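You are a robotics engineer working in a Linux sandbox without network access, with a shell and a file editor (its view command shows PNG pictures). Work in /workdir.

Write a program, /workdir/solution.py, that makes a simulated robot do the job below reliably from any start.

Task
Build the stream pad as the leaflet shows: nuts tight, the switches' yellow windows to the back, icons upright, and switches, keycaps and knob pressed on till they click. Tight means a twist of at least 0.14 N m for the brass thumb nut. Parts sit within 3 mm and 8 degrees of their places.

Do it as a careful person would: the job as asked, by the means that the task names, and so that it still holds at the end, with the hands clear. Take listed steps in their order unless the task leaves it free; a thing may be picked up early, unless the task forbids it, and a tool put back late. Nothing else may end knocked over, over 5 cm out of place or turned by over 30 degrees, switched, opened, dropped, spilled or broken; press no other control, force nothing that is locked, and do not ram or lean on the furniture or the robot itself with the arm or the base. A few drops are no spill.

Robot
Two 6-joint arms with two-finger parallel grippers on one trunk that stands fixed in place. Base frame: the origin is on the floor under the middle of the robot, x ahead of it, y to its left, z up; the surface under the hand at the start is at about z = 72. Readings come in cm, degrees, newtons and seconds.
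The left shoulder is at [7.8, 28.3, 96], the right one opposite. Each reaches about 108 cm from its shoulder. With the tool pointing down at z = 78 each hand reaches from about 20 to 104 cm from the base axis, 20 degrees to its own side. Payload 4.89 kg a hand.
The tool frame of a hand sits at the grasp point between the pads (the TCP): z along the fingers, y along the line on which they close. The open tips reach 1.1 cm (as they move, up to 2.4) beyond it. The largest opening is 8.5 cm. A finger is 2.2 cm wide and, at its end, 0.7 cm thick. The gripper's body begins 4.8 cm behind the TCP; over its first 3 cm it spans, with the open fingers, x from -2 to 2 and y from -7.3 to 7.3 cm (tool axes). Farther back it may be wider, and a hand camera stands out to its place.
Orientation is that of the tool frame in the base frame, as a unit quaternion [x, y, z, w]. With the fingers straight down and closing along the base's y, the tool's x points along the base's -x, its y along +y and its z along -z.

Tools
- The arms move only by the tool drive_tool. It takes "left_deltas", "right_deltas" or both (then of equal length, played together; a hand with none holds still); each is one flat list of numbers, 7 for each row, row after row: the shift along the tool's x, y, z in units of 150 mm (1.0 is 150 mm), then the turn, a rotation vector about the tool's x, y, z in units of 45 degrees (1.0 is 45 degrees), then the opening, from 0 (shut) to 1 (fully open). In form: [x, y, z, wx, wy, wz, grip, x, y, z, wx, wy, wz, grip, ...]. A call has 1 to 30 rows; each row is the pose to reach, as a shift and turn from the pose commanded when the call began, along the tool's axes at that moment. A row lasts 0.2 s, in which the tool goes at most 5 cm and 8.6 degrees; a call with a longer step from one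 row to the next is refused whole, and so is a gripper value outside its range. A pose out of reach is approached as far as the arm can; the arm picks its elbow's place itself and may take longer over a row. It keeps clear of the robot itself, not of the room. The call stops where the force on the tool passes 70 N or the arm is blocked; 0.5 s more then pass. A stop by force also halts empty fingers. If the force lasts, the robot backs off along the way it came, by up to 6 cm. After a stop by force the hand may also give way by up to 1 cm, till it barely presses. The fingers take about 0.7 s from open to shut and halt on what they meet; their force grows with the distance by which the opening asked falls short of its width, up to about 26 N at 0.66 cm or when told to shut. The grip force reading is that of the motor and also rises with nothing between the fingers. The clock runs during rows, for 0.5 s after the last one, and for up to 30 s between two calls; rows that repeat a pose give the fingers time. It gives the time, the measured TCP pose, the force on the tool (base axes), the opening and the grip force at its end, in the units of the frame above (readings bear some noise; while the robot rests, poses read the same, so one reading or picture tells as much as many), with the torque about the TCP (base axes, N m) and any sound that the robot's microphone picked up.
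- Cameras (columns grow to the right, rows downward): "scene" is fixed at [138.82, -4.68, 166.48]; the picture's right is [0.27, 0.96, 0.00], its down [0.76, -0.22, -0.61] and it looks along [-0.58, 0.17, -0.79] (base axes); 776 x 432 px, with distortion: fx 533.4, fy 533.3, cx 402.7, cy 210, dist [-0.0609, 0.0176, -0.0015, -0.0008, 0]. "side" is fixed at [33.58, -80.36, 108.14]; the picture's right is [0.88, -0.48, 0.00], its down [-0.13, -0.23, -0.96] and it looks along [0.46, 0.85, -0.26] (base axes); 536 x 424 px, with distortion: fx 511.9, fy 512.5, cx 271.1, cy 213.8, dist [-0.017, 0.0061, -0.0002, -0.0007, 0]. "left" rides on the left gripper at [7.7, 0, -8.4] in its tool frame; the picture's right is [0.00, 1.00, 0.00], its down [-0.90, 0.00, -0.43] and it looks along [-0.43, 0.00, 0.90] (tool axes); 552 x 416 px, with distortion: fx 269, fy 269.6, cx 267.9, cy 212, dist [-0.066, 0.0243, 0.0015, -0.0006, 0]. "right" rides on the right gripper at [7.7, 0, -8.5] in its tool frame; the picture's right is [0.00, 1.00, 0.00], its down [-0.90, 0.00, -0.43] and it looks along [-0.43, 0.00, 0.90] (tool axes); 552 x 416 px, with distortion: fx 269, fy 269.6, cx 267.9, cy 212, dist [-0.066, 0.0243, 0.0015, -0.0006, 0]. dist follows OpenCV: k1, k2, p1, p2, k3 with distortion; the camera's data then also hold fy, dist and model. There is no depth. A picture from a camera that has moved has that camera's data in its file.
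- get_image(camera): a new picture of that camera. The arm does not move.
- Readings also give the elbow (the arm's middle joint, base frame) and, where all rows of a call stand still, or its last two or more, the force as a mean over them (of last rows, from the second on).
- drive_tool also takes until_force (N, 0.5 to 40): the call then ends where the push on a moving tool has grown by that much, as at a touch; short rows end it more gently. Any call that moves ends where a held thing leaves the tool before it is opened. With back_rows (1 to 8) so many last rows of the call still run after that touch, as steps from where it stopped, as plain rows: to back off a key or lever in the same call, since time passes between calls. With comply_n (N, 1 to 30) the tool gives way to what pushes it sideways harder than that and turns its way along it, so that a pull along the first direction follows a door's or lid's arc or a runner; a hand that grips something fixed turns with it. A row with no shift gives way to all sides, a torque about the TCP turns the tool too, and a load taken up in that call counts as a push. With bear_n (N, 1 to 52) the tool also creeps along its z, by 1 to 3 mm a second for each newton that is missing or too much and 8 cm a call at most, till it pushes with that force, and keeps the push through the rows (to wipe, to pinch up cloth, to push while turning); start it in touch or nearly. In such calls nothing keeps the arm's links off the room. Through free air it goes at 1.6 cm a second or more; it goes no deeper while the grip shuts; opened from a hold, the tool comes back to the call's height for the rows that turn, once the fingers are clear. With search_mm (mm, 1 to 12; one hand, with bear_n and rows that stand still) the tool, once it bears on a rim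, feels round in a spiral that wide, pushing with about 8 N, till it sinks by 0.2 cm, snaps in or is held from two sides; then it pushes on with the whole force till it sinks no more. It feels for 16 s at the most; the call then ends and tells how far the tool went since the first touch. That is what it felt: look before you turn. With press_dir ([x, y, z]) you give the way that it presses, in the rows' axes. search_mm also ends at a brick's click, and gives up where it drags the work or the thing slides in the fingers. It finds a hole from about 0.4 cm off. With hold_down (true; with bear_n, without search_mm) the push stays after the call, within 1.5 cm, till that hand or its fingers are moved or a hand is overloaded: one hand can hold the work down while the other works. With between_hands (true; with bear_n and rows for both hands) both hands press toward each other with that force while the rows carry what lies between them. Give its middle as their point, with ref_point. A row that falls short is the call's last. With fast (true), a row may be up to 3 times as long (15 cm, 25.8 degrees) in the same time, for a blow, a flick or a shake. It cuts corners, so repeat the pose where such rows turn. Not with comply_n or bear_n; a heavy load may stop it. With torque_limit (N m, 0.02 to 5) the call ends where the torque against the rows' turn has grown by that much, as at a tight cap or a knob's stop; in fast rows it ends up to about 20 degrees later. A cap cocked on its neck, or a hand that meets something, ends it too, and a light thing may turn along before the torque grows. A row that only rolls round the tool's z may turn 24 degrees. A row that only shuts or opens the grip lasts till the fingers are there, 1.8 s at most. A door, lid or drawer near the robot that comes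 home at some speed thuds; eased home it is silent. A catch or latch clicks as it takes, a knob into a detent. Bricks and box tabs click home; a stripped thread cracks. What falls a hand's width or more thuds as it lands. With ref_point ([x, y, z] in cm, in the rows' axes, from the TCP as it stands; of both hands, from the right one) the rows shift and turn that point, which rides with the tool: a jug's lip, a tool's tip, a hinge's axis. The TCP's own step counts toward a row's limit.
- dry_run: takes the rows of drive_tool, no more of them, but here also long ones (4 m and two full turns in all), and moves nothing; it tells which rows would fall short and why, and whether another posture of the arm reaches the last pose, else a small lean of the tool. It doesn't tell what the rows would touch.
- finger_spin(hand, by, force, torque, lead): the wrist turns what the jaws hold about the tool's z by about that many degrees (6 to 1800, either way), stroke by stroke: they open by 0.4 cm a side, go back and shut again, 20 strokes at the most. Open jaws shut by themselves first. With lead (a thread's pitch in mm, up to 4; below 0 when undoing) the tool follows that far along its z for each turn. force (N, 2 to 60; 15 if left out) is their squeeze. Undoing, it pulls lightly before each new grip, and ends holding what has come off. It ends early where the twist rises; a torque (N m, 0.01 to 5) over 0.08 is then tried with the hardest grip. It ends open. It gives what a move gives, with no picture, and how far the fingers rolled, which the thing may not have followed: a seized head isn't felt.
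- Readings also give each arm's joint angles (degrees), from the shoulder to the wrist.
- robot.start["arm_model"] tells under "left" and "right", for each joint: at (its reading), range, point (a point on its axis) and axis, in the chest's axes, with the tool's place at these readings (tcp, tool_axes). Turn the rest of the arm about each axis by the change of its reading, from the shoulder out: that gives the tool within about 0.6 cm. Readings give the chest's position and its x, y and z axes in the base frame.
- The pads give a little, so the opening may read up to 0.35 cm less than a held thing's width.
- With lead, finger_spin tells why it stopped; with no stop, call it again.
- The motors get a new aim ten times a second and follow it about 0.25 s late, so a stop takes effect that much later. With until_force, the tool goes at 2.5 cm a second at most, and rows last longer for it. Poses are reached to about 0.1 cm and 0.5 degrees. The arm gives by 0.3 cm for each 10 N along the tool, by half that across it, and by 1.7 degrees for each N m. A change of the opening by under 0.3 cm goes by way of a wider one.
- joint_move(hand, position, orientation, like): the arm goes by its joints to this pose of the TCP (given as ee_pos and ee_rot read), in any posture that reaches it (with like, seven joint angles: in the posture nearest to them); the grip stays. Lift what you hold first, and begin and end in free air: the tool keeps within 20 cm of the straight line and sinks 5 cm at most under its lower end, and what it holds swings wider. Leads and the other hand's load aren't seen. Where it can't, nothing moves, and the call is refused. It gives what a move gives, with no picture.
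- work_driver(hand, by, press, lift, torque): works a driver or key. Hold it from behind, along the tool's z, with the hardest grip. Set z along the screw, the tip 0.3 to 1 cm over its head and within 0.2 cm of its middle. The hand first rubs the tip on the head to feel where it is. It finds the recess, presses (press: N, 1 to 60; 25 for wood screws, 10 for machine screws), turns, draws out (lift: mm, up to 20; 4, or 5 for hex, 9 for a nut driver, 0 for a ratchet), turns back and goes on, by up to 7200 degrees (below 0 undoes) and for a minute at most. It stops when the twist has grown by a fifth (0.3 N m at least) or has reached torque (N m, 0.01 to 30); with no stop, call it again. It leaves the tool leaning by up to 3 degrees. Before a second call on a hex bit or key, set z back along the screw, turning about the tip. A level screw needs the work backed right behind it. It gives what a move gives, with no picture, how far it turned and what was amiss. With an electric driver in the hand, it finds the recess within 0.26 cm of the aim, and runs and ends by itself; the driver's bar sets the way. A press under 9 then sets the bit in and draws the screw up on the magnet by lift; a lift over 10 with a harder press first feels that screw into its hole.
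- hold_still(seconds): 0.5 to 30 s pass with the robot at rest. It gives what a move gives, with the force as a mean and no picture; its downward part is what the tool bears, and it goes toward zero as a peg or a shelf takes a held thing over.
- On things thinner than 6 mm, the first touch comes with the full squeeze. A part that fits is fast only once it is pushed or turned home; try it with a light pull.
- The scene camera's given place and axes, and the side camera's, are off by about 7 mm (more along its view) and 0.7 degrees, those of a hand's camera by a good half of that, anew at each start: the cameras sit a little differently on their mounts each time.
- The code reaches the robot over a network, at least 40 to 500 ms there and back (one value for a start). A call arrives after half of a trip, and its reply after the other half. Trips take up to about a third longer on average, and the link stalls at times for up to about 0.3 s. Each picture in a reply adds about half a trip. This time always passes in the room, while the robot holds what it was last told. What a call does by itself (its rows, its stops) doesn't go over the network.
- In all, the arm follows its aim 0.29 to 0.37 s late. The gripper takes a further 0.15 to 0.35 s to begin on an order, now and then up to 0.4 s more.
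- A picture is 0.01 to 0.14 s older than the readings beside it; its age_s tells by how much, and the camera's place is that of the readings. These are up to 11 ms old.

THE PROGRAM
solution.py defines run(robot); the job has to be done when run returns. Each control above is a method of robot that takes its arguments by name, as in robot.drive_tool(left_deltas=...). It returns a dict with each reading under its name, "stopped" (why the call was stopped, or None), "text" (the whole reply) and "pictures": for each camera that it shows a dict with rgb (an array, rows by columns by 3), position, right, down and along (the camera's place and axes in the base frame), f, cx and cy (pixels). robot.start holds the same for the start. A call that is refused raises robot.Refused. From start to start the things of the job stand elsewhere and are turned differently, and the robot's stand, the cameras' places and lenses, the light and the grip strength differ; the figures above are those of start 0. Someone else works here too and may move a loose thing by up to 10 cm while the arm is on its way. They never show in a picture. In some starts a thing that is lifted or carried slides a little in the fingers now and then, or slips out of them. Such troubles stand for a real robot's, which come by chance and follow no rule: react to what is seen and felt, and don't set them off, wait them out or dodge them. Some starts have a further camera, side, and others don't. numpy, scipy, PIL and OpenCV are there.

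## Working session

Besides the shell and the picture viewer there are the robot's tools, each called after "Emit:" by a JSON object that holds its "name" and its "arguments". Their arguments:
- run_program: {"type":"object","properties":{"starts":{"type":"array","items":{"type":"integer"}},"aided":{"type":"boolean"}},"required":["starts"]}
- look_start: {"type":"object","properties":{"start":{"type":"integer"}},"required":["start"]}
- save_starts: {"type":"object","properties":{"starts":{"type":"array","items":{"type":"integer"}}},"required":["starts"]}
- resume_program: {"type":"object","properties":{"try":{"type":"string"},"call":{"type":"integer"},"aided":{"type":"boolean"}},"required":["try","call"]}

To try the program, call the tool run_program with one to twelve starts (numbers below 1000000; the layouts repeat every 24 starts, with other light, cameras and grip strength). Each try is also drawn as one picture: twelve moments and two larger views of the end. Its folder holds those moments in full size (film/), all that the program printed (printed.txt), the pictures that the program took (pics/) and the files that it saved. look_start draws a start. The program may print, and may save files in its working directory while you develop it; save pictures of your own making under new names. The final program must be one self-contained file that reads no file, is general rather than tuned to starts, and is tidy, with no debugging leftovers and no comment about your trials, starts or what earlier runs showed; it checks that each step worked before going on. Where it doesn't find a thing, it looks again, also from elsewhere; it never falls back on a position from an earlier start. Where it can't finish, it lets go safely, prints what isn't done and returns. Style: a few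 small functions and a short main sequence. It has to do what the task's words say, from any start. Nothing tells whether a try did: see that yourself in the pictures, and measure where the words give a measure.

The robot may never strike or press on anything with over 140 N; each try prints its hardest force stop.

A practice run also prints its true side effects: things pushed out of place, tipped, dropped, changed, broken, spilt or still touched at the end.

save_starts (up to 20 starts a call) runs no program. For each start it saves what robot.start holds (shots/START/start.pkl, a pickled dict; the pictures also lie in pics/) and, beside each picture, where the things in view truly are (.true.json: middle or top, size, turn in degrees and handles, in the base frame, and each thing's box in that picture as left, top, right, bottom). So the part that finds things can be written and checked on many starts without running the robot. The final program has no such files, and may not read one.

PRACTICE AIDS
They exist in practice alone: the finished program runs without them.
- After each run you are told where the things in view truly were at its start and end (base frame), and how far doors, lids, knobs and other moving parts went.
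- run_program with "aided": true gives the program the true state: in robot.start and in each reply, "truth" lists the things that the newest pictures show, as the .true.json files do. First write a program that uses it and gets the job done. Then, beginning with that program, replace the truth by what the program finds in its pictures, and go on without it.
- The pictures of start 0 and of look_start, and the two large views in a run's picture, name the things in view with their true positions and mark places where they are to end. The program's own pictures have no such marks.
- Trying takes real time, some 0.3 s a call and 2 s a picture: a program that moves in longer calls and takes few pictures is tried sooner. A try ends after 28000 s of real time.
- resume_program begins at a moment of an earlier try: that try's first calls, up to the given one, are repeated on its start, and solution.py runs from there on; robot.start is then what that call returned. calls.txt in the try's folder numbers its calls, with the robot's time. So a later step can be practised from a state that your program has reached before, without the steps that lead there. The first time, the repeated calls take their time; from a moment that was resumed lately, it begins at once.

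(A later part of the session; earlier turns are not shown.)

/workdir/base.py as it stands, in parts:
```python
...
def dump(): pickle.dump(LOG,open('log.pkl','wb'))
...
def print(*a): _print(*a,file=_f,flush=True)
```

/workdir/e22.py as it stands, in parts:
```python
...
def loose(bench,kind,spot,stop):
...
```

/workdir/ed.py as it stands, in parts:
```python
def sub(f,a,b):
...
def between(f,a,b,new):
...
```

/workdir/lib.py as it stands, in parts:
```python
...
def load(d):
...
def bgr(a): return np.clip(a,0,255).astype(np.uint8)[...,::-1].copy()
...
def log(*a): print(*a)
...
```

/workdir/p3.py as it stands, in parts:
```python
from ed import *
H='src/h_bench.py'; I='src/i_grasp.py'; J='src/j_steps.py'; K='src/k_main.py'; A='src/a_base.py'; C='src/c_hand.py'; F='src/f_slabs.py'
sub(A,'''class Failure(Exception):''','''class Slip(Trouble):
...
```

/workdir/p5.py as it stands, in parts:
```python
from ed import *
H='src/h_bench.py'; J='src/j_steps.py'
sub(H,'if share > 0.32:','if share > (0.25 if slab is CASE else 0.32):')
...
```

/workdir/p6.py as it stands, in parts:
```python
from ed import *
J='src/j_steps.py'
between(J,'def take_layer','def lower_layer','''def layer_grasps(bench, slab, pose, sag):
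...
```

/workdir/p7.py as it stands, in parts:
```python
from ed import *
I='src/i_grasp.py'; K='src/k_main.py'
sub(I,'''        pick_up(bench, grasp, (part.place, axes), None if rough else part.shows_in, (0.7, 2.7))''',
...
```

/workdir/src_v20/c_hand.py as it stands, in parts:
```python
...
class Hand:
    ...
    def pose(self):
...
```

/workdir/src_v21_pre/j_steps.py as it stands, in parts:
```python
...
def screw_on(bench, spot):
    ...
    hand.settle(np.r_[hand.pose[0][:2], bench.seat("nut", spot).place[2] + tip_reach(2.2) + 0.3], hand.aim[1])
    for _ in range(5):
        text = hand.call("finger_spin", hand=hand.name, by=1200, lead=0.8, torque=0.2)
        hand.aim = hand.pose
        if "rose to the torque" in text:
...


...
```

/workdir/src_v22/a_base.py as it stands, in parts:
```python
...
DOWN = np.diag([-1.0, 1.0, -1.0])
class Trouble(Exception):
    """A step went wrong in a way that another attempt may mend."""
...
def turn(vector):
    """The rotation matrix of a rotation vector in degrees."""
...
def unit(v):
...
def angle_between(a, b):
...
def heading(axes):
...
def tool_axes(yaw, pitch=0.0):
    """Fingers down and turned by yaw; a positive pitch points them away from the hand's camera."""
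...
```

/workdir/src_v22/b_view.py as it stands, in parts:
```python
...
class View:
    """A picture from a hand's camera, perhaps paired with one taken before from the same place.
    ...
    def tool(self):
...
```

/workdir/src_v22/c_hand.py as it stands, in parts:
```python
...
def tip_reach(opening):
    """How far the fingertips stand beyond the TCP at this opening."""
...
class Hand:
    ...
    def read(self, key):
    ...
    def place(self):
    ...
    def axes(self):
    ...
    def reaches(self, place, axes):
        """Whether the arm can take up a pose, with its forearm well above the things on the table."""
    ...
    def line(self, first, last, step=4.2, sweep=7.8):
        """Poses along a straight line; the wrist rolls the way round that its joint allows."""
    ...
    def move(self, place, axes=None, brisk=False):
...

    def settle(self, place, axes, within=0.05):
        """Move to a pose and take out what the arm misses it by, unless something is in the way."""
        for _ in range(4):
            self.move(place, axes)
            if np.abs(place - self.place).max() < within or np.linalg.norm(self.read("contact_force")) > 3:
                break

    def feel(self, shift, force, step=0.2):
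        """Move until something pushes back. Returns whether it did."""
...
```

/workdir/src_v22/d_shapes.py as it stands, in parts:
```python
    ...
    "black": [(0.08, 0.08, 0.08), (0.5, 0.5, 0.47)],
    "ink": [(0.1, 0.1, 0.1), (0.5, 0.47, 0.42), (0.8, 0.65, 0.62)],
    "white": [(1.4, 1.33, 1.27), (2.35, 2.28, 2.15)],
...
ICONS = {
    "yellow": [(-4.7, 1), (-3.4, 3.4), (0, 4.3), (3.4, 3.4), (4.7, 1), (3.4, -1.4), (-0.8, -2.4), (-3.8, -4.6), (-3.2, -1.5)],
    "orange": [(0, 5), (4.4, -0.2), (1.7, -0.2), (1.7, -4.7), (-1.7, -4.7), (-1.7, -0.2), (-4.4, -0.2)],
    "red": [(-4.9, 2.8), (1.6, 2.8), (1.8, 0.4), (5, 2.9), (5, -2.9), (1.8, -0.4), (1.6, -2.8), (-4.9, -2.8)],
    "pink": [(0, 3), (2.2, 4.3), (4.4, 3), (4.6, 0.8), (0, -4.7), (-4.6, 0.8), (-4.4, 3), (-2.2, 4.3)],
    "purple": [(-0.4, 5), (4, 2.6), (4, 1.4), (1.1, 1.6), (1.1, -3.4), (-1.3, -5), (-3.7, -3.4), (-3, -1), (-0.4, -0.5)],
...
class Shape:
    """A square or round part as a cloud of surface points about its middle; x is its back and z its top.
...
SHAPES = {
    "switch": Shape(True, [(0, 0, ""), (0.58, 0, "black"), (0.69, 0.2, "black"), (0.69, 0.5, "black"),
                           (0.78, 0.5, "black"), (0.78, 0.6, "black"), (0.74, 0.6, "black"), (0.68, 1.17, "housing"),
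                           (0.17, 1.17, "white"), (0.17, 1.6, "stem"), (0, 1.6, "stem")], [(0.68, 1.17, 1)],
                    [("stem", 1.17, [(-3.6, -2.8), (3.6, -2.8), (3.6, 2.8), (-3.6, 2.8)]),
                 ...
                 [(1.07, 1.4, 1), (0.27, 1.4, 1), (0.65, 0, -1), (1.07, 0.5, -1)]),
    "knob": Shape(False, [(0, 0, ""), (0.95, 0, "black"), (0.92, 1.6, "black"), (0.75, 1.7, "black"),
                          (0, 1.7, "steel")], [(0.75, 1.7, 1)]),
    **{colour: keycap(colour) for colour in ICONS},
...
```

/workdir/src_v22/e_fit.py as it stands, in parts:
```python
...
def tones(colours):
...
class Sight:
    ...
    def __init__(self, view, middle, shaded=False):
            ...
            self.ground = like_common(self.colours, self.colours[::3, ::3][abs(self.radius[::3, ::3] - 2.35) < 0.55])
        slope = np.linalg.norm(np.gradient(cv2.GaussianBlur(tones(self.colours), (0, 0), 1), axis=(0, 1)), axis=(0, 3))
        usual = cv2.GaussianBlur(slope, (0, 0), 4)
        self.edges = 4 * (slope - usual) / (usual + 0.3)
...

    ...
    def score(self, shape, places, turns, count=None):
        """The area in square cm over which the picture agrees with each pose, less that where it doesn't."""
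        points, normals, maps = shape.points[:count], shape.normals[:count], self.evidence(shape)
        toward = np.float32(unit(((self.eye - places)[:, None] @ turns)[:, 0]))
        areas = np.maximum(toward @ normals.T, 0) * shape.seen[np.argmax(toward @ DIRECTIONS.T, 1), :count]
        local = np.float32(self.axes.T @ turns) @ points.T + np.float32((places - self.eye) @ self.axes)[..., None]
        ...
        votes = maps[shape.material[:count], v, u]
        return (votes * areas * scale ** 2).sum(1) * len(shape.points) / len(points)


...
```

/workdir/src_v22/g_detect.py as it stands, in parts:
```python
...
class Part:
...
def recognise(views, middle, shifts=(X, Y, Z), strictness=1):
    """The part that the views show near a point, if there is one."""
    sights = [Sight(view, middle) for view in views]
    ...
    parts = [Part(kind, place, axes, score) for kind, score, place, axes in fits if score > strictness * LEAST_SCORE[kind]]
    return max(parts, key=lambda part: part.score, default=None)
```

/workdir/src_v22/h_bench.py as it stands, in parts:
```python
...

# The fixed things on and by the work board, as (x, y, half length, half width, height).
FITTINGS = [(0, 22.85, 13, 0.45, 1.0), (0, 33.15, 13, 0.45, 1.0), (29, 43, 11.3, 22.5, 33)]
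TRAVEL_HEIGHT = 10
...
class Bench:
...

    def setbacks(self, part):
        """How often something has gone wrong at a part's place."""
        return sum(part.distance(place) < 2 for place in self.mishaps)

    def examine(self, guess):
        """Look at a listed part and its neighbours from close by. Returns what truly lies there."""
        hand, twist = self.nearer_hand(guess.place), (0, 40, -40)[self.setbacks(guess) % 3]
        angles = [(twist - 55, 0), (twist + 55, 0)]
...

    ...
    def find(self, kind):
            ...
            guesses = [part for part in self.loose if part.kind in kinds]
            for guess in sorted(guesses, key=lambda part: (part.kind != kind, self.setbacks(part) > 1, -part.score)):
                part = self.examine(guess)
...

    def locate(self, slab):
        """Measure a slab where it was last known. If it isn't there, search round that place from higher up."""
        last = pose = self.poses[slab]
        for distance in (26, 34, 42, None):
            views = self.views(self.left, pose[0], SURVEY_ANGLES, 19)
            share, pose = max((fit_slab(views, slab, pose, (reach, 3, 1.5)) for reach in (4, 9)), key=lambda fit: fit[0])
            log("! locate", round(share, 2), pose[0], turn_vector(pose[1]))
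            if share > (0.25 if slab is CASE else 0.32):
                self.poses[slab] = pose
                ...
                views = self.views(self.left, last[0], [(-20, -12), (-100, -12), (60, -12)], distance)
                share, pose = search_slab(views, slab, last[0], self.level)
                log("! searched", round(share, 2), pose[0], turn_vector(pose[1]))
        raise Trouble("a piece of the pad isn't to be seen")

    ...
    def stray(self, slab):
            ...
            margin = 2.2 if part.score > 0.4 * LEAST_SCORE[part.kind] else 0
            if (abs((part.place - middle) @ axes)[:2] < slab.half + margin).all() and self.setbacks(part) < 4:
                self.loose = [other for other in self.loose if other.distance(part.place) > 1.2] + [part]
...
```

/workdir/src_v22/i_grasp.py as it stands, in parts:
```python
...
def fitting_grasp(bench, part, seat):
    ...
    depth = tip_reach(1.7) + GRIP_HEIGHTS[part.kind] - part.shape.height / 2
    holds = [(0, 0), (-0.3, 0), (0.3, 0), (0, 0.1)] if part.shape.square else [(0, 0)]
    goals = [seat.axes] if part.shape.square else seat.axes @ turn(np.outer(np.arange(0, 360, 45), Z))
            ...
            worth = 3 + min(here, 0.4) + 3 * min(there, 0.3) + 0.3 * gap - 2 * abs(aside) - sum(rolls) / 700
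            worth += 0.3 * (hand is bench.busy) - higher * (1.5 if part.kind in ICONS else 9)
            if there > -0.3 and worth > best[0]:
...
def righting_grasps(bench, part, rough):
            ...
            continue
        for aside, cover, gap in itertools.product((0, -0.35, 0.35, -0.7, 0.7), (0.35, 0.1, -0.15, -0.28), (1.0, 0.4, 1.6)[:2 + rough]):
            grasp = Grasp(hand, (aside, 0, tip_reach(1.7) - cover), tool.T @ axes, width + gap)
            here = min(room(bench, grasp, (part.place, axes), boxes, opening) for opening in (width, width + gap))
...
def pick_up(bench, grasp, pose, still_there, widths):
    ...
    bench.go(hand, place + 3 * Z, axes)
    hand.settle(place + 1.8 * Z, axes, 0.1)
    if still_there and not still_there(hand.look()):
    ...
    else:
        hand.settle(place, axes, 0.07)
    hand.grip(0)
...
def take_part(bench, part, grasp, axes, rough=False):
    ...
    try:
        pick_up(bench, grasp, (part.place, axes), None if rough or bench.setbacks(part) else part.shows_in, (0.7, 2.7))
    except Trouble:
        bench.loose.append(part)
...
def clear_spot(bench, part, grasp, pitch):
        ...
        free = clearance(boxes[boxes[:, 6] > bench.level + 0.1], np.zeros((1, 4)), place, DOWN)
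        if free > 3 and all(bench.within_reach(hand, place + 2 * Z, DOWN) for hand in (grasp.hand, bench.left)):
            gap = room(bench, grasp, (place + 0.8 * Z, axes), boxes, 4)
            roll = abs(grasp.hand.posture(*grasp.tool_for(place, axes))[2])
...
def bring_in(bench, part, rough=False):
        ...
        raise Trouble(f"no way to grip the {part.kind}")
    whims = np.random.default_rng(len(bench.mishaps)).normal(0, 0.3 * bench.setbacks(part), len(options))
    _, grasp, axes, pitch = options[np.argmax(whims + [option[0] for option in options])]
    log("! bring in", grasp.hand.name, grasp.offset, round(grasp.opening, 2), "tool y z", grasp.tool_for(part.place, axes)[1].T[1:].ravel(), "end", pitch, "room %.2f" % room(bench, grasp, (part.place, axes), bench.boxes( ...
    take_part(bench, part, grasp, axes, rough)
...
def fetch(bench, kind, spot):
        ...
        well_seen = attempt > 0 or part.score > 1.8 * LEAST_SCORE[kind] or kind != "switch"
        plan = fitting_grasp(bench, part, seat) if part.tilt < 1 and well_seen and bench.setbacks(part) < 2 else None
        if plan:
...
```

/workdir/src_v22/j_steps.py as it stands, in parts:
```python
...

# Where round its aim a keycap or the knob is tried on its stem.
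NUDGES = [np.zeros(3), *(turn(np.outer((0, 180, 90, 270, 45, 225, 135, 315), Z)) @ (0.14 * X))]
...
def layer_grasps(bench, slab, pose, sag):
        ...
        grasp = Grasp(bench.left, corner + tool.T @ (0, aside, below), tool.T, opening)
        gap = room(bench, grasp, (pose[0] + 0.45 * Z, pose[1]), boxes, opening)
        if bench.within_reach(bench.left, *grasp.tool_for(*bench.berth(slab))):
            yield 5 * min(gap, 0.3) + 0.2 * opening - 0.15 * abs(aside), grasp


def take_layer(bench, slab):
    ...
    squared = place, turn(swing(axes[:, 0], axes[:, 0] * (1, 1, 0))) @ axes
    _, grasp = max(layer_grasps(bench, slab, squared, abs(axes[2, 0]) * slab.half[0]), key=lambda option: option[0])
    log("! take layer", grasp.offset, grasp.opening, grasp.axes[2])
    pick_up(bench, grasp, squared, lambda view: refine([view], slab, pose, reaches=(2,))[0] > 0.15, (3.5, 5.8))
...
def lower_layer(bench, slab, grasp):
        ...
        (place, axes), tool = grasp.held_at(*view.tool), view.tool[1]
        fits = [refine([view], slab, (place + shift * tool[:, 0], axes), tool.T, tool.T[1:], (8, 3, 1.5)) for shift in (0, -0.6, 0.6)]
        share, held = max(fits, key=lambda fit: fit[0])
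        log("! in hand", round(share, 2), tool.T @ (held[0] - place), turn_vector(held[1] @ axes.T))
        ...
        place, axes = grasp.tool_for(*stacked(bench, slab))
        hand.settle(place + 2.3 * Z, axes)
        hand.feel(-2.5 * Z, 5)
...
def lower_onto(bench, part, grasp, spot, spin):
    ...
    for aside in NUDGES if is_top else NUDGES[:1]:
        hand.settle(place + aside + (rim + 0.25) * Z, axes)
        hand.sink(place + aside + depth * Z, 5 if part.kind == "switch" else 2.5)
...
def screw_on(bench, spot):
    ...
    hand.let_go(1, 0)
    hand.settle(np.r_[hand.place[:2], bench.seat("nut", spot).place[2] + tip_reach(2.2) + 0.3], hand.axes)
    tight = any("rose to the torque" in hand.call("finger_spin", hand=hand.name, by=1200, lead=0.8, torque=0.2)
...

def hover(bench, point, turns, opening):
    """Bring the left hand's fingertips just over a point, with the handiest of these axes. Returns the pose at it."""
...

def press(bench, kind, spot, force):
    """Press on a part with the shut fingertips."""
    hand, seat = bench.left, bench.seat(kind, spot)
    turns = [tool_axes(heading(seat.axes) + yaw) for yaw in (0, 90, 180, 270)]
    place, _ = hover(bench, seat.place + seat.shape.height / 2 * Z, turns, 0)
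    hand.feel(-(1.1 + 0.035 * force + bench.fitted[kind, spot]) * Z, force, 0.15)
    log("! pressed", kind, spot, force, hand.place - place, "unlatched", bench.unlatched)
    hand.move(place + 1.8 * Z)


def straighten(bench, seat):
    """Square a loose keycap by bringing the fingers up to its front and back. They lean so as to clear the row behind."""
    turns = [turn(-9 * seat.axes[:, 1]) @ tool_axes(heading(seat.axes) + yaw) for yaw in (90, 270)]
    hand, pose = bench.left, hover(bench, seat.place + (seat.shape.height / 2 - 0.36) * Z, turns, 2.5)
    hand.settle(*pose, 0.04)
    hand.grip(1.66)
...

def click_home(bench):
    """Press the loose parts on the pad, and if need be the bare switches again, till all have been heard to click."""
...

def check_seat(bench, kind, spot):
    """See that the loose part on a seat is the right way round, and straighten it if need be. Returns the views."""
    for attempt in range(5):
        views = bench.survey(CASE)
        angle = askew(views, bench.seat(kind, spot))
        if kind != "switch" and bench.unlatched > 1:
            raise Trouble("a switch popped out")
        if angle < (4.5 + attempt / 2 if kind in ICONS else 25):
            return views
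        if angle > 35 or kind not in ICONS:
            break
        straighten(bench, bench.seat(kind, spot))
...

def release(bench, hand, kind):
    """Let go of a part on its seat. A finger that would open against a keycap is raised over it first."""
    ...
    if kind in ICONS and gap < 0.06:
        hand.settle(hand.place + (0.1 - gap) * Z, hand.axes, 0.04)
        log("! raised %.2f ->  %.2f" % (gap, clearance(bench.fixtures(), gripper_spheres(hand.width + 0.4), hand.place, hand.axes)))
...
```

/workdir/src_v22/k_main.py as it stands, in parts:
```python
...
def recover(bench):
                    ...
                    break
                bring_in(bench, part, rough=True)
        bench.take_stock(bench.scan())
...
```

View /workdir/tmp/a.png

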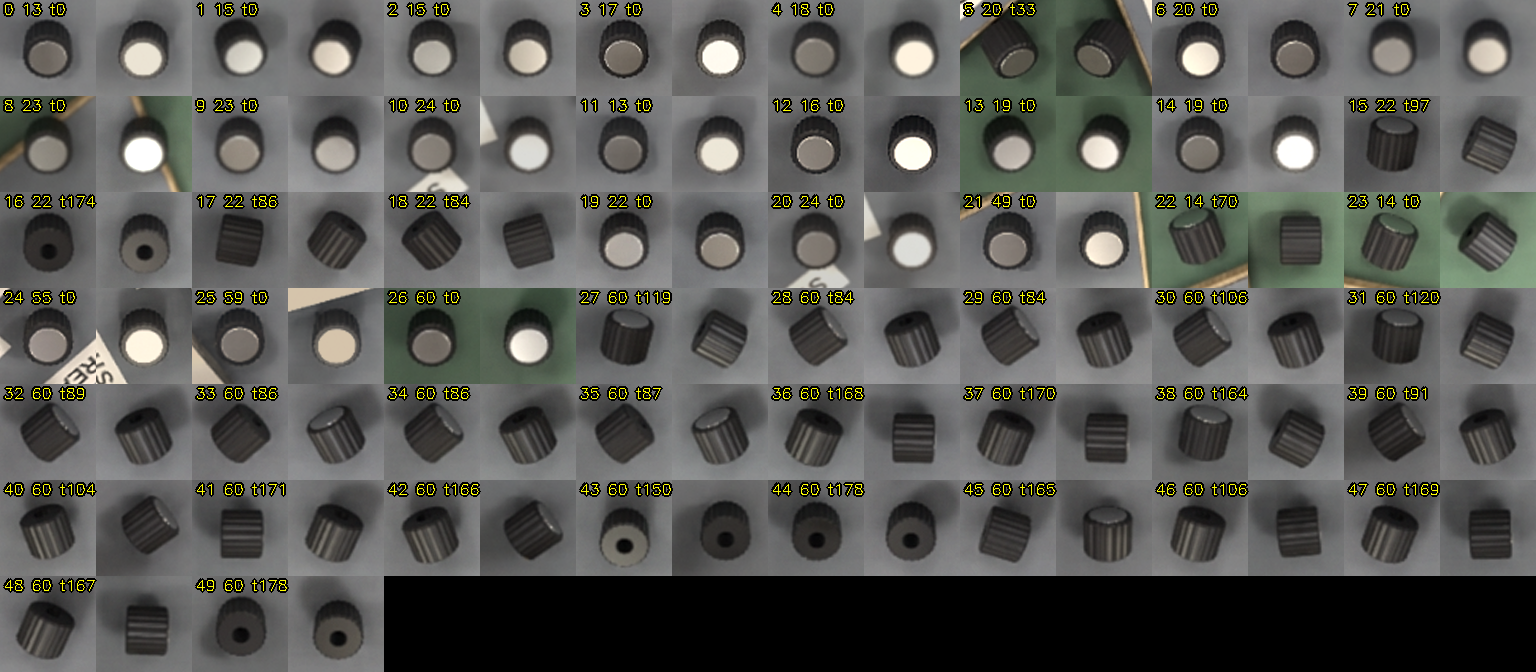

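```bash
cd /workdir; cp -r src src_v23pre; cat > p8.py <<'E'
from ed import *
sub('src/d_shapes.py','''    "ink": [''','''    "graphite": [(0.08, 0.08, 0.08), (0.66, 0.64, 0.58)],
    "ink": [''')
sub('src/d_shapes.py','''    "knob": Shape(False, [(0, 0, ""), (0.95, 0, "black"), (0.92, 1.6, "black"), (0.75, 1.7, "black"),
                          (0, 1.7, "steel")], [(0.75, 1.7, 1)]),''','''    "knob": Shape(False, [(0, 0, ""), (0.95, 0, "graphite"), (0.95, 1.6, "graphite"), (0.75, 1.7, "graphite"),
                          (0, 1.7, "steel")], [(0.75, 1.7, 1), (0.3, 0, -1)]),''')
sub('src/e_fit.py','''        slope = np.linalg.norm(np.gradient(cv2.GaussianBlur(tones(self.colours), (0, 0), 1), axis=(0, 1)), axis=(0, 3))
''','''        slopes = np.array(np.gradient(cv2.GaussianBlur(tones(self.colours), (0, 0), 1), axis=(0, 1)))
        slope, inner = np.linalg.norm(slopes, axis=(0, 3)), (slopes[1] + 1j * slopes[0])[self.radius < 0.6, 0]
        self.stripes = -np.mean(unit(inner[:, None]) ** 2)
''')
sub('src/e_fit.py','''        return (votes * areas * scale ** 2).sum(1) * len(shape.points) / len(points)
''','''        along = turns[:, :, 2] @ (self.axes[:, 0] - 1j * self.axes[:, 1])
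        ribs = (self.stripes * along ** 2).real * RIBW * (shape is SHAPES["knob"])
        return (votes * areas * scale ** 2).sum(1) * len(shape.points) / len(points) + ribs
''')
E
python3 p8.py; cat > t64.py <<'E'
from lib import *
import lib
D=pickle.load(open('tmp/knob.pkl','rb'))
lib.RIBW=float(sys.argv[1])
ims=[];lab=[]
for k,(d,ns,p,t,V) in enumerate(D):
    V=[View(*v) for v in V]; S=[Sight(v,p) for v in V]
    s,q,R=fit_pose(S,SHAPES['knob'],p); su=fit_upright(S,SHAPES['knob'],np.r_[q[:2],73.72 if p[2]>73.3 else 72.82])[0]
    row=[]
    for x in S:
        a=bgr(x.colours*130); pr=lambda P:tuple(np.int32((((P-x.eye)@x.axes)[:2]*x.range/((P-x.eye)@x.axes)[2]+x.HALF)/x.PIXEL))
        cv2.line(a,pr(q-.85*R[:,2]),pr(q+.85*R[:,2]),(0,0,255),1); cv2.circle(a,pr(q+.85*R[:,2]),3,(0,255,0),-1); row.append(a[25:-25,25:-25])
    ims.append(np.hstack(row)); lab.append('%d t%d %.1f u%.1f'%(k,angle_between(R[:,2],Z),s,su))
sheet(ims,'tmp/a.png',8,1,lab)
E
time OMP_NUM_THREADS=1 python3 t64.py 1.5
```

```text
real	0m21.512s
user	0m18.407s
sys	0m3.017s
```

View /workdir/tmp/a.png

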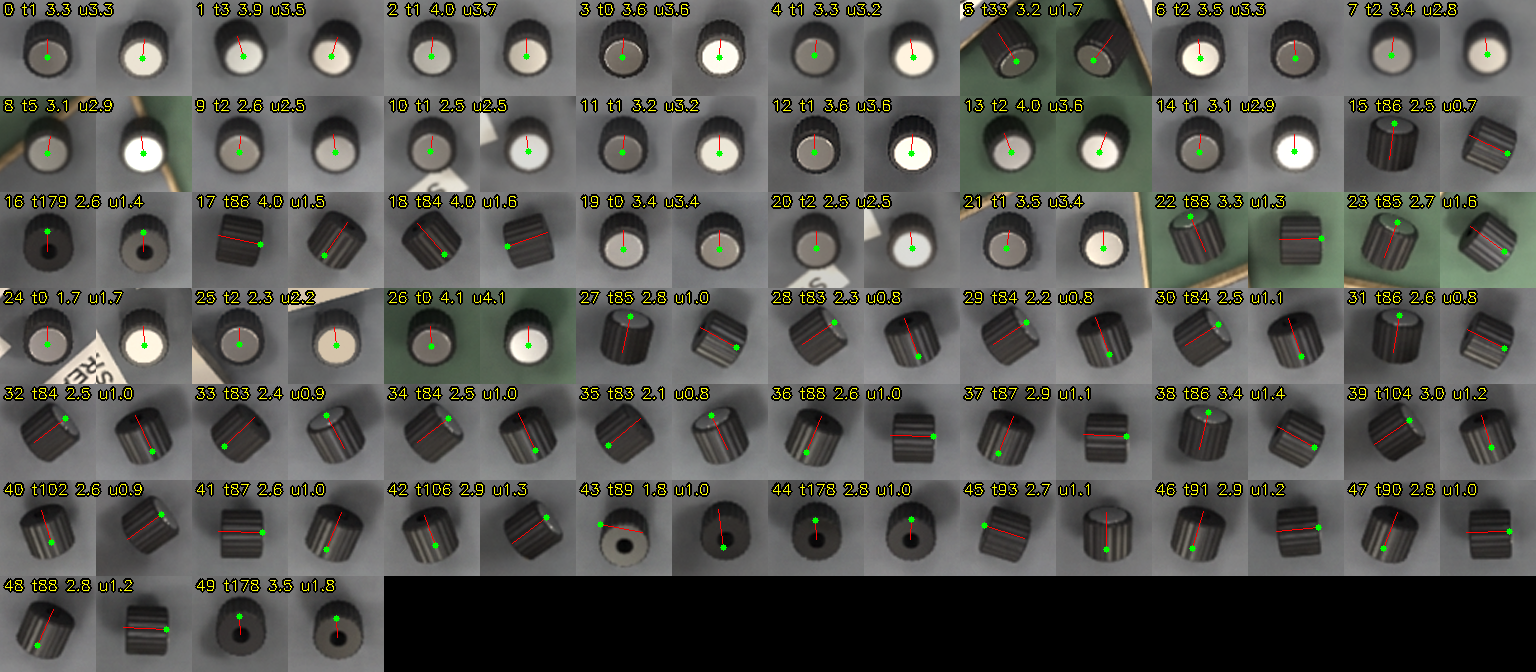

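```bash
cd /workdir; python3 - <<'E'
from ed import *
sub('src/e_fit.py','''        ribs = (self.stripes * along ** 2).real * RIBW * (shape is SHAPES["knob"])
        return (votes * areas * scale ** 2).sum(1) * len(shape.points) / len(points) + ribs
''','''        ribs = (self.stripes * along ** 2).real * (shape is SHAPES["knob"])
        return (votes * areas * scale ** 2).sum(1) * len(shape.points) / len(points) * (1 + 0.7 * ribs)
''')
sub('src/e_fit.py','''        """The area in square cm over which the picture agrees with each pose, less that where it doesn't."""''','''        """The area in square cm over which the picture agrees with each pose, less that where it doesn't.

        The knob's counts for more if its ribs run along the stripes in the middle of the sight.
        """''')
E
OMP_NUM_THREADS=1 python3 t64.py 1.5; cat > t65.py <<'E'
from t60 import *
import lib
for d in sys.argv[1:]:
    L=load(d); n=[l for l in L if l['tag']=='check'][0]['n']; b=bench_at(d,n); old=b.loose; b.loose=[]
    b.take_stock([l['v'] for l in L if 'pic' in l][:9])
    f=lambda P:{(p.kind,*np.round(p.place[:2]).tolist()):round(float(p.score),1) for p in P}
    A,B=f(old),f(b.loose)
    print(d[-2:],len(A),len(B),'gone',{k:v for k,v in A.items() if k not in B},'new',{k:v for k,v in B.items() if k not in A},'knobs',[v for k,v in B.items() if k[0]=='knob'])
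E
OMP_NUM_THREADS=1 python3 t65.py runs/030_start{14,50,51,52,53,54} > tmp/o1 & OMP_NUM_THREADS=1 python3 t65.py runs/030_start{55,56,57,58,59,60}; wait; cat tmp/o1
```

```text
55 18 18 gone {} new {} knobs [1.7]
56 19 19 gone {} new {} knobs [3.5]
57 17 17 gone {} new {} knobs [2.1]
58 19 19 gone {('switch', 98.0, -8.0): 2.3} new {('knob', 98.0, -8.0): 2.5} knobs [3.8, 2.5]
59 19 19 gone {('switch', 62.0, -18.0): 2.2} new {('knob', 63.0, -18.0): 2.2} knobs [2.3, 2.2]
60 19 19 gone {} new {} knobs []
14 19 19 gone {('knob', 62.0, -11.0): 2.5} new {('knob', 63.0, -11.0): 2.6} knobs [2.6]
50 19 19 gone {} new {} knobs [3.5]
51 19 19 gone {} new {} knobs [3.9]
52 20 20 gone {} new {} knobs [3.6]
53 19 19 gone {('knob', 61.0, -9.0): 2.1} new {('switch', 61.0, -9.0): 2.0} knobs [2.7]
54 19 19 gone {} new {} knobs [3.5]
```

View /workdir/tmp/a.png

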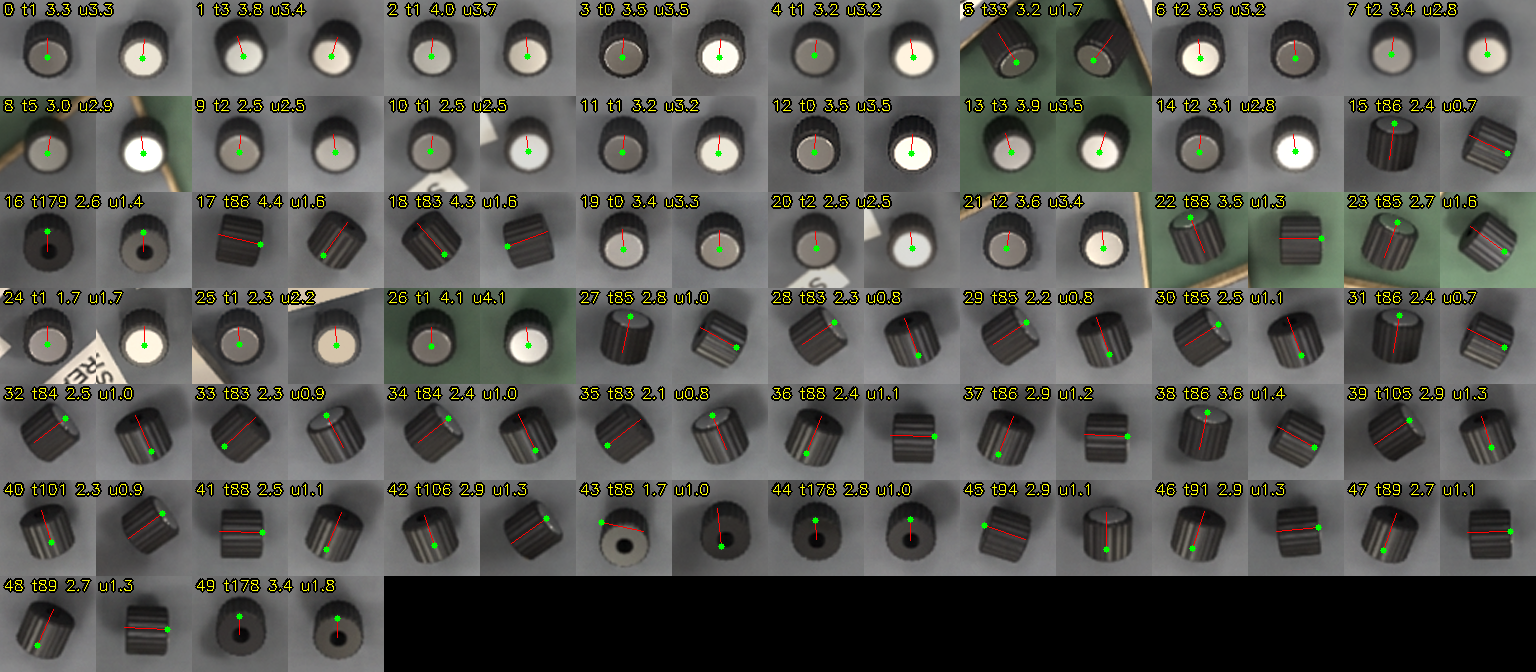

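```bash
cd /workdir; cat > t66.py <<'E'
from lib import *
import re,os
if not os.path.exists('tmp/sw.pkl'):
    out=[]
    for d in sorted(glob.glob('runs/030_*')+glob.glob('runs/027_*')):
        T=open(d+'/log.txt',errors='ignore').read().split('\n'); want=[]; pics=[]
        for l in T:
            m=re.match(r'(\d+) pic',l)
            if m: pics.append(int(m[1]))
            m=re.match(r'! found switch \[(.*?)\] tilt (\d+)',l)
            if m and int(m[2])>20: want.append((pics[-2:],np.array(m[1].split(),float),int(m[2])))
        if not want: continue
        L={l['n']:l for l in load(d) if 'pic' in l}
        for ns,p,t in want:
            if all(n in L for n in ns): out.append((d[5:],ns,p,t,[(L[n]['pic'],L[n]['v'].mount.copy()) for n in ns]))
    pickle.dump(out,open('tmp/sw.pkl','wb'))
D=pickle.load(open('tmp/sw.pkl','rb')); r=[]
for k,(d,ns,p,t,V) in enumerate(D):
    V=[View(*v) for v in V]; S=[Sight(v,p) for v in V]
    r.append((t,fit_pose(S,SHAPES['switch'],p)[0],fit_pose(S,SHAPES['knob'],p)[0]))
r=np.array(r); print(len(r)); print(r[np.argsort(r[:,1]-r[:,2])][:14])
D=pickle.load(open('tmp/knob.pkl','rb')); r=[]
for k,(d,ns,p,t,V) in enumerate(D):
    V=[View(*v) for v in V]; S=[Sight(v,p) for v in V]
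    r.append((k,fit_pose(S,SHAPES['switch'],p)[0],fit_pose(S,SHAPES['knob'],p)[0]))
r=np.array(r); print(r[np.argsort(r[:,2]-r[:,1])][:6])
E
time OMP_NUM_THREADS=1 python3 t66.py
```

```text
22
[[165.     1.24   1.71]
 [140.     0.94   1.06]
 [141.     1.77   1.45]
 [149.     1.22   0.89]
 [144.     1.9    1.49]
 [138.     1.92   1.49]
 [ 99.     1.29   0.76]
 [ 99.     1.19   0.52]
 [102.     1.3    0.62]
 [139.     1.7    0.99]
 [ 99.     1.34   0.54]
 [104.     1.54   0.73]
 [102.     1.68   0.86]
 [ 99.     1.55   0.73]]
[[43.    1.13  1.65]
 [29.    1.35  2.18]
 [32.    1.65  2.5 ]
 [34.    1.52  2.42]
 [28.    1.4   2.31]
 [35.    1.2   2.13]]
real	0m39.412s
user	0m37.825s
sys	0m1.121s
```

```bash
cd /workdir; cat > p9.py <<'E'
from ed import *
sub('src/g_detect.py','''    return max(parts, key=lambda part: part.score, default=None)''','''    return max(parts, key=lambda part: part.score - 0.6 * (part.kind == "knob"), default=None)''')
sub('src/g_detect.py','''    """The part that the views show near a point, if there is one."""''','''    """The part that the views show near a point, if there is one. A switch's dark underside looks much like the knob."""''')
sub('src/h_bench.py','''# The fixed things on and by the work board, as (x, y, half length, half width, height).
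FITTINGS = [(0, 22.85, 13, 0.45, 1.0), (0, 33.15, 13, 0.45, 1.0), (29, 43, 11.3, 22.5, 33)]''','''# The rails and the leaflet's easel, from the board's middle: (x, y, half length, half width, height).
FITTINGS = [(0, 22.85, 13, 0.45, 1.0), (0, 33.15, 13, 0.45, 1.0), (29, 43, 11.3, 22.5, 7), (30.4, 43, 9.9, 22.5, 33)]
# The share of its edges that shows a slab to be where it is expected.
SURE_SHARES = {CASE: 0.25, CIRCUIT: 0.62, FOAM: 0.45, PLATE: 0.68}''')
sub('src/h_bench.py','''        last = pose = self.poses[slab]
''','''        last = pose = self.poses[slab]
        least = SURE_SHARES[slab]
''')
sub('src/h_bench.py','''            if share > (0.25 if slab is CASE else 0.32):''','''            if share > least:''')
sub('src/h_bench.py','''                share, pose = search_slab(views, slab, last[0], self.level)
''','''                (share, pose), least = search_slab(views, slab, last[0], self.level), min(least, 0.32)
''')
sub('src/h_bench.py','''    def setbacks(self, part):
        """How often something has gone wrong at a part's place."""
        return sum(part.distance(place) < 2 for place in self.mishaps)
''','''    def setbacks(self, place, within=2):
        """How often something has gone wrong at a place."""
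        return sum(np.linalg.norm((place - other)[:2]) < within for other in self.mishaps)

    def pick(self, options, place, within=2):
        """The option of most worth; the more often things have gone wrong at the place, the more it is left to chance."""
        spread = 0.3 * max(self.setbacks(place, within) - 1, 0)
        whims = np.random.default_rng(len(self.mishaps)).normal(0, spread, len(options))
        return options[np.argmax(whims + [option[0] for option in options])][1:]
''')
sub('src/h_bench.py','self.setbacks(guess) % 3','self.setbacks(guess.place) % 3')
sub('src/h_bench.py','self.setbacks(part) > 1, -part.score','self.setbacks(part.place) > 1, -part.score')
sub('src/h_bench.py','and self.setbacks(part) < 4:','and self.setbacks(part.place) < 5:')
sub('src/c_hand.py','''    def settle(self, place, axes, within=0.05):''','''    def settle(self, place, axes, within):''')
sub('src/c_hand.py','''        for _ in range(4):
            self.move(place, axes)
            if np.abs(place - self.place).max() < within or''','''        for _ in range(5):
            self.move(place, axes)
            if (abs(place - self.place) < within).all() or''')
sub('src/i_grasp.py','(0.3, 0), (0, 0.1)]','(0.3, 0), (0, 0.06)]')
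sub('src/i_grasp.py','higher * (1.5 if part.kind in ICONS else 9)','higher * (1.5 if part.kind in ICONS else 15)')
sub('src/i_grasp.py','''        for aside, cover, gap in itertools.product((0, -0.35, 0.35, -0.7, 0.7), (0.35, 0.1, -0.15, -0.28), (1.0, 0.4, 1.6)[:2 + rough]):
''','''        extent = -(part.shape.points @ part.axes.T @ tool[:, 2]).min()
        covers = [cover for cover in (0.35, 0.1, -0.15, -0.28) if extent + cover > 0.3]
        for aside, cover, gap in itertools.product((0, -0.35, 0.35, -0.7, 0.7), covers, (1.0, 0.4, 1.6)[:2 + rough]):
''')
sub('src/i_grasp.py','''    hand.settle(place + 1.8 * Z, axes, 0.1)''','''    hand.settle(place + 1.8 * Z, axes, (0.1, 0.1, 0.3))''')
sub('src/i_grasp.py','''        hand.settle(place, axes, 0.07)''','''        hand.settle(place, axes, (0.12, 0.12, 0.04))''')
sub('src/i_grasp.py','''        pick_up(bench, grasp, (part.place, axes), None if rough or bench.setbacks(part) else part.shows_in, (0.7, 2.7))
''','''        pick_up(bench, grasp, (part.place, axes), None if rough or bench.setbacks(part.place) else part.shows_in, (0.7, 2.7))
''')
sub('src/i_grasp.py','''        if free > 3 and all(bench.within_reach(hand, place + 2 * Z, DOWN) for hand in (grasp.hand, bench.left)):
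''','''        handy = all(bench.within_reach(hand, place + 2 * Z, DOWN) for hand in (grasp.hand, bench.left))
        if free > 3 and handy and not bench.setbacks(place, 2.6):
''')
sub('src/i_grasp.py','''    whims = np.random.default_rng(len(bench.mishaps)).normal(0, 0.3 * bench.setbacks(part), len(options))
    _, grasp, axes, pitch = options[np.argmax(whims + [option[0] for option in options])]
''','''    grasp, axes, pitch = bench.pick(options, part.place)
''')
sub('src/i_grasp.py','and bench.setbacks(part) < 2 else None','and bench.setbacks(part.place) < 2 else None')
sub('src/j_steps.py','''        gap = room(bench, grasp, (pose[0] + 0.45 * Z, pose[1]), boxes, opening)
        if bench.within_reach(bench.left, *grasp.tool_for(*bench.berth(slab))):
            yield 5 * min(gap, 0.3) + 0.2 * opening - 0.15 * abs(aside), grasp
''','''        gaps = [room(bench, grasp, (pose[0] + lift * Z, pose[1]), boxes, opening) for lift in (0.45, 0.1)]
        if bench.within_reach(bench.left, *grasp.tool_for(*bench.berth(slab))):
            yield np.minimum(gaps, 0.3) @ (4, 2) + 0.2 * opening - 0.15 * abs(aside), grasp
''')
sub('src/j_steps.py','''    _, grasp = max(layer_grasps(bench, slab, squared, abs(axes[2, 0]) * slab.half[0]), key=lambda option: option[0])
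''','''    grasp, = bench.pick(list(layer_grasps(bench, slab, squared, abs(axes[2, 0]) * slab.half[0])), place, 7)
''')
sub('src/j_steps.py','''        fits = [refine([view], slab, (place + shift * tool[:, 0], axes), tool.T, tool.T[1:], (8, 3, 1.5)) for shift in (0, -0.6, 0.6)]
''','''        fits = [refine([view], slab, (place + shift * axes[:, 1], axes), tool.T, tool.T[1:], (8, 3, 1.5))
                for shift in ticks(2.5, 0.6)]
''')
sub('src/j_steps.py','''        hand.settle(place + 2.3 * Z, axes)''','''        hand.settle(place + 2.3 * Z, axes, EXACTLY_OVER)''')
sub('src/j_steps.py','''        hand.settle(place + aside + (rim + 0.25) * Z, axes)''','''        hand.settle(place + aside + (rim + 0.25) * Z, axes, EXACTLY_OVER)''')
sub('src/j_steps.py','''+ tip_reach(2.2) + 0.3], hand.axes)''','''+ tip_reach(2.2) + 0.3], hand.axes, 0.06)''')
sub('src/j_steps.py','''# Where round its aim''','''EXACTLY_OVER = (0.05, 0.05, 0.15)
# Where round its aim''')
between('src/j_steps.py','def hover(','def click_home(','''def press(bench, kind, spot, force):
    """Press on a part with the left hand's shut fingertips."""
    hand, seat = bench.left, bench.seat(kind, spot)
    place = seat.place + (seat.shape.height / 2 + tip_reach(0)) * Z
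    turns = [tool_axes(heading(seat.axes) + yaw) for yaw in (0, 90, 180, 270)]
    axes = max(turns, key=lambda axes: 9 * hand.reaches(place, axes) + np.trace(axes.T @ hand.axes))
    hand.opening = 0
    bench.go(hand, place + 1.8 * Z, axes)
    hand.settle(place + 0.7 * Z, axes, 0.1)
    hand.feel(-(1.1 + 0.035 * force + bench.fitted[kind, spot]) * Z, force, 0.15)
    log("! pressed", kind, spot, force, hand.place - place, "unlatched", bench.unlatched)
    hand.move(place + 1.8 * Z)


''')
between('src/j_steps.py','def check_seat(','def release(','''def check_seat(bench, kind, spot):
    """See that the loose part on a seat is the right way round. Returns the views."""
    views = bench.survey(CASE)
    if kind != "switch" and bench.unlatched > 1:
        raise Trouble("a switch popped out")
    if askew(views, bench.seat(kind, spot)) > (6.5 if kind in ICONS else 25):
        raise Trouble(f"the {kind} doesn't sit right")
    return views


''')
sub('src/j_steps.py','''hand.settle(hand.place + (0.1 - gap) * Z, hand.axes, 0.04)''','''hand.settle(hand.place + (0.1 - gap) * Z, hand.axes, (0.07, 0.07, 0.04))''')
sub('src/k_main.py','''bring_in(bench, part, rough=True)''','''bring_in(bench, part, rough=part.tilt > 10 or part.score < LEAST_SCORE[part.kind])''')
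E
cat ed.py; python3 p9.py; sed -n '/def press/,/def askew/p' src/j_steps.py | head -30
```

```text
def sub(f,a,b):
    s=open(f).read(); assert s.count(a)==1,(f,a,s.count(a)); open(f,'w').write(s.replace(a,b))
def between(f,a,b,new):
    s=open(f).read(); i=s.index(a); j=s.index(b,i) if b else len(s); open(f,'w').write(s[:i]+new+s[j:])
def press(bench, kind, spot, force):
    """Press on a part with the left hand's shut fingertips."""
    hand, seat = bench.left, bench.seat(kind, spot)
    place = seat.place + (seat.shape.height / 2 + tip_reach(0)) * Z
    turns = [tool_axes(heading(seat.axes) + yaw) for yaw in (0, 90, 180, 270)]
    axes = max(turns, key=lambda axes: 9 * hand.reaches(place, axes) + np.trace(axes.T @ hand.axes))
    hand.opening = 0
    bench.go(hand, place + 1.8 * Z, axes)
    hand.settle(place + 0.7 * Z, axes, 0.1)
    hand.feel(-(1.1 + 0.035 * force + bench.fitted[kind, spot]) * Z, force, 0.15)
    log("! pressed", kind, spot, force, hand.place - place, "unlatched", bench.unlatched)
    hand.move(place + 1.8 * Z)


def click_home(bench):
    """Press the loose parts on the pad, and if need be the bare switches again, till all have been heard to click."""
    for force in (8, 15, 24):
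        topmost = {spot: kind for kind, spot in bench.fitted}
        jobs = [(kind, spot) for spot, kind in topmost.items() if kind == "switch" or bench.fitted[kind, spot]]
        for job in sorted(jobs, key=lambda job: -bench.fitted[job]):
            unlatched = bench.unlatched
            if unlatched > 0:
                press(bench, *job, force)
            if bench.unlatched < unlatched or unlatched <= 0:
                bench.fitted[job] = 0
    if bench.unlatched > 0:
        raise Trouble("a part on the pad doesn't click")


def askew(views, seat):
```

```bash
cd /workdir; cat > t67.py <<'E'
from t60 import *
b=bench_at('runs/030_start54',270)
pose=np.array([91.32,29.38,74.05]),turn(np.array([0.02,-1.28,-5.21])); b.poses[PLATE]=pose
for w,g in sorted(layer_grasps(b,PLATE,(pose[0],turn(-5.21*Z)),0.06),key=lambda o:-o[0])[:4]: print(round(w,2),g.offset,g.opening)
d='runs/030_start55'; C=[l for l in records(d) if l['tag']=='check']
for kind,spot in KEYCAPS:
    c=[l for l in C if STEPS[l['done']][2:3]==(kind,)][0]; b=bench_at(d,c['n']); s=b.seat(kind,spot)
    for yaw in (8,15,30,45,70,90):
        p=Part(kind,s.place+.15*Z,turn(yaw*Z)@s.axes,3); b.loose.append(p); t=time.time()
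        O=list(righting_grasps(b,p,False)); 
        if not O: print(kind,yaw,'none'); b.loose.remove(p); continue
        g,axes,pitch=b.pick(O,p.place); T=g.tool_for(p.place,axes)
        low=(T[0]+gripper_spheres(g.opening)[:,:3]@T[1].T)[:,2].min()-s.place[2]-.475-.15
        print(kind,yaw,g.hand.name,g.offset,round(g.opening,2),'y',T[1][:,1],'pitch',pitch,'room %.2f'%room(b,g,(p.place,axes),b.boxes(p),g.opening),'low %.2f'%low,'%.1fs'%(time.time()-t)); b.loose.remove(p)
E
OMP_NUM_THREADS=1 python3 t67.py
```

```text
3.2 [0.   0.   1.48] 7
3.02 [0.   0.   1.48] 6.1
2.9 [-2.    0.    1.48] 7
2.9 [ 2.   -0.    1.48] 7
yellow 8 left [0.   0.   2.59] 2.8 y [0.99 0.13 0.  ] pitch 0.0 room 0.31 low -0.25 1.9s
yellow 15 left [0.   0.   2.59] 2.8 y [0.97 0.25 0.  ] pitch 0.0 room 0.31 low -0.25 1.6s
yellow 30 left [0.   0.   2.59] 2.8 y [0.87 0.49 0.  ] pitch 0.0 room 0.31 low -0.25 1.7s
yellow 45 left [0.   0.   2.59] 2.8 y [0.72 0.7  0.  ] pitch 0.0 room 0.31 low -0.25 2.0s
yellow 70 left [0.   0.   2.59] 2.8 y [-0.93  0.36  0.  ] pitch 0.0 room 0.31 low -0.25 1.7s
yellow 90 left [0.   0.   2.59] 2.8 y [-1.    0.01  0.  ] pitch 0.0 room 0.31 low -0.25 1.9s
orange 8 left [0.   0.   2.59] 2.8 y [0.99 0.13 0.  ] pitch 0.0 room 0.40 low -0.25 1.8s
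orange 15 left [0.   0.   2.34] 2.8 y [0.97 0.25 0.  ] pitch 0.0 room 0.18 low -0.50 1.6s
orange 30 left [0.   0.   2.72] 2.8 y [0.87 0.49 0.  ] pitch 16.0 room 0.27 low -0.44 1.7s
orange 45 left [0.35 0.   2.72] 2.8 y [0.72 0.7  0.  ] pitch 16.0 room 0.27 low -0.34 1.9s
orange 70 left [0.35 0.   2.59] 2.8 y [-0.93  0.35  0.  ] pitch 0.0 room 0.35 low -0.25 1.7s
orange 90 left [0.   0.   2.59] 2.8 y [-1.    0.01  0.  ] pitch 0.0 room 0.46 low -0.25 1.9s
red 8 left [0.   0.   2.59] 2.8 y [0.99 0.13 0.  ] pitch 0.0 room 0.40 low -0.25 2.0s
red 15 left [0.   0.   2.34] 2.8 y [0.97 0.25 0.  ] pitch 0.0 room 0.18 low -0.50 1.9s
red 30 left [0.   0.   2.72] 2.8 y [0.87 0.49 0.  ] pitch 16.0 room 0.27 low -0.44 1.9s
red 45 left [-0.35  0.    2.72] 2.8 y [-0.7   0.72  0.  ] pitch -16.0 room 0.27 low -0.34 2.3s
red 70 left [0.   0.   2.59] 2.8 y [-0.93  0.36  0.  ] pitch -16.0 room 0.23 low -0.56 1.9s
red 90 left [0.   0.   2.59] 2.8 y [-1.    0.01  0.  ] pitch 0.0 room 0.46 low -0.25 2.1s
purple 8 left [0.   0.   2.59] 2.8 y [-0.13  0.99  0.  ] pitch 0.0 room 0.40 low -0.25 2.2s
purple 15 left [0.   0.   2.34] 2.8 y [-0.25  0.97  0.  ] pitch 0.0 room 0.18 low -0.50 1.9s
purple 30 left [0.   0.   2.72] 2.8 y [-0.49  0.87  0.  ] pitch 16.0 room 0.27 low -0.44 2.1s
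purple 45 left [0.35 0.   2.72] 2.8 y [0.72 0.7  0.  ] pitch 16.0 room 0.22 low -0.34 2.3s
purple 70 left [0.   0.   2.72] 2.8 y [0.35 0.94 0.  ] pitch 16.0 room 0.27 low -0.44 2.0s
purple 90 left [0.   0.   2.59] 2.8 y [0.01 1.   0.  ] pitch 0.0 room 0.40 low -0.25 2.3s
green 8 left [-0.35  0.    2.59] 2.8 y [-0.13  0.99  0.  ] pitch 0.0 room 0.37 low -0.25 2.3s
green 15 left [-0.35  0.    2.59] 2.8 y [-0.25  0.97  0.  ] pitch 0.0 room 0.23 low -0.25 1.9s
green 30 left [0.   0.   2.72] 2.8 y [-0.49  0.87  0.  ] pitch 16.0 room 0.19 low -0.44 1.9s
green 45 left [-0.35  0.    2.72] 2.8 y [-0.72 -0.7   0.  ] pitch -16.0 room 0.27 low -0.34 2.2s
green 70 left [0.   0.   2.59] 2.8 y [0.35 0.94 0.  ] pitch 16.0 room 0.23 low -0.56 2.1s
green 90 left [0.   0.   2.59] 2.8 y [0.01 1.   0.  ] pitch 0.0 room 0.27 low -0.25 2.2s
blue 8 left [0.   0.   2.72] 2.8 y [0.99 0.13 0.  ] pitch 16.0 room 0.01 low -0.44 2.3s
blue 15 left [0.   0.   2.72] 2.2 y [0.97 0.25 0.  ] pitch 16.0 room -0.02 low -0.48 2.0s
blue 30 left [0.35 0.   2.72] 2.8 y [0.87 0.49 0.  ] pitch 24.0 room 0.08 low -0.45 2.0s
blue 45 left [0.7  0.   2.59] 2.8 y [0.72 0.7  0.  ] pitch 24.0 room 0.05 low -0.43 2.2s
blue 70 left [0.35 0.   2.72] 2.8 y [-0.94  0.35  0.  ] pitch 16.0 room 0.01 low -0.34 2.0s
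blue 90 left [0.   0.   2.59] 2.8 y [0.01 1.   0.  ] pitch 0.0 room -0.10 low -0.25 2.2s
pink 8 left [0.   0.   2.34] 2.2 y [0.99 0.13 0.  ] pitch 0.0 room 0.16 low -0.54 2.0s
pink 15 left [0.35 0.   2.59] 2.8 y [0.97 0.25 0.  ] pitch 8.0 room 0.21 low -0.36 1.9s
pink 30 left [0.   0.   2.72] 2.8 y [-0.49  0.87  0.  ] pitch 32.0 room 0.27 low -0.76 2.0s
pink 45 left [-0.35  0.    2.72] 2.8 y [0.72 0.7  0.  ] pitch -16.0 room 0.22 low -0.34 2.2s
pink 70 left [0.   0.   2.59] 2.8 y [-0.93  0.35  0.  ] pitch 16.0 room 0.23 low -0.56 2.0s
pink 90 left [0.   0.   2.34] 2.2 y [-1.    0.01  0.  ] pitch 0.0 room 0.30 low -0.54 2.1s
```

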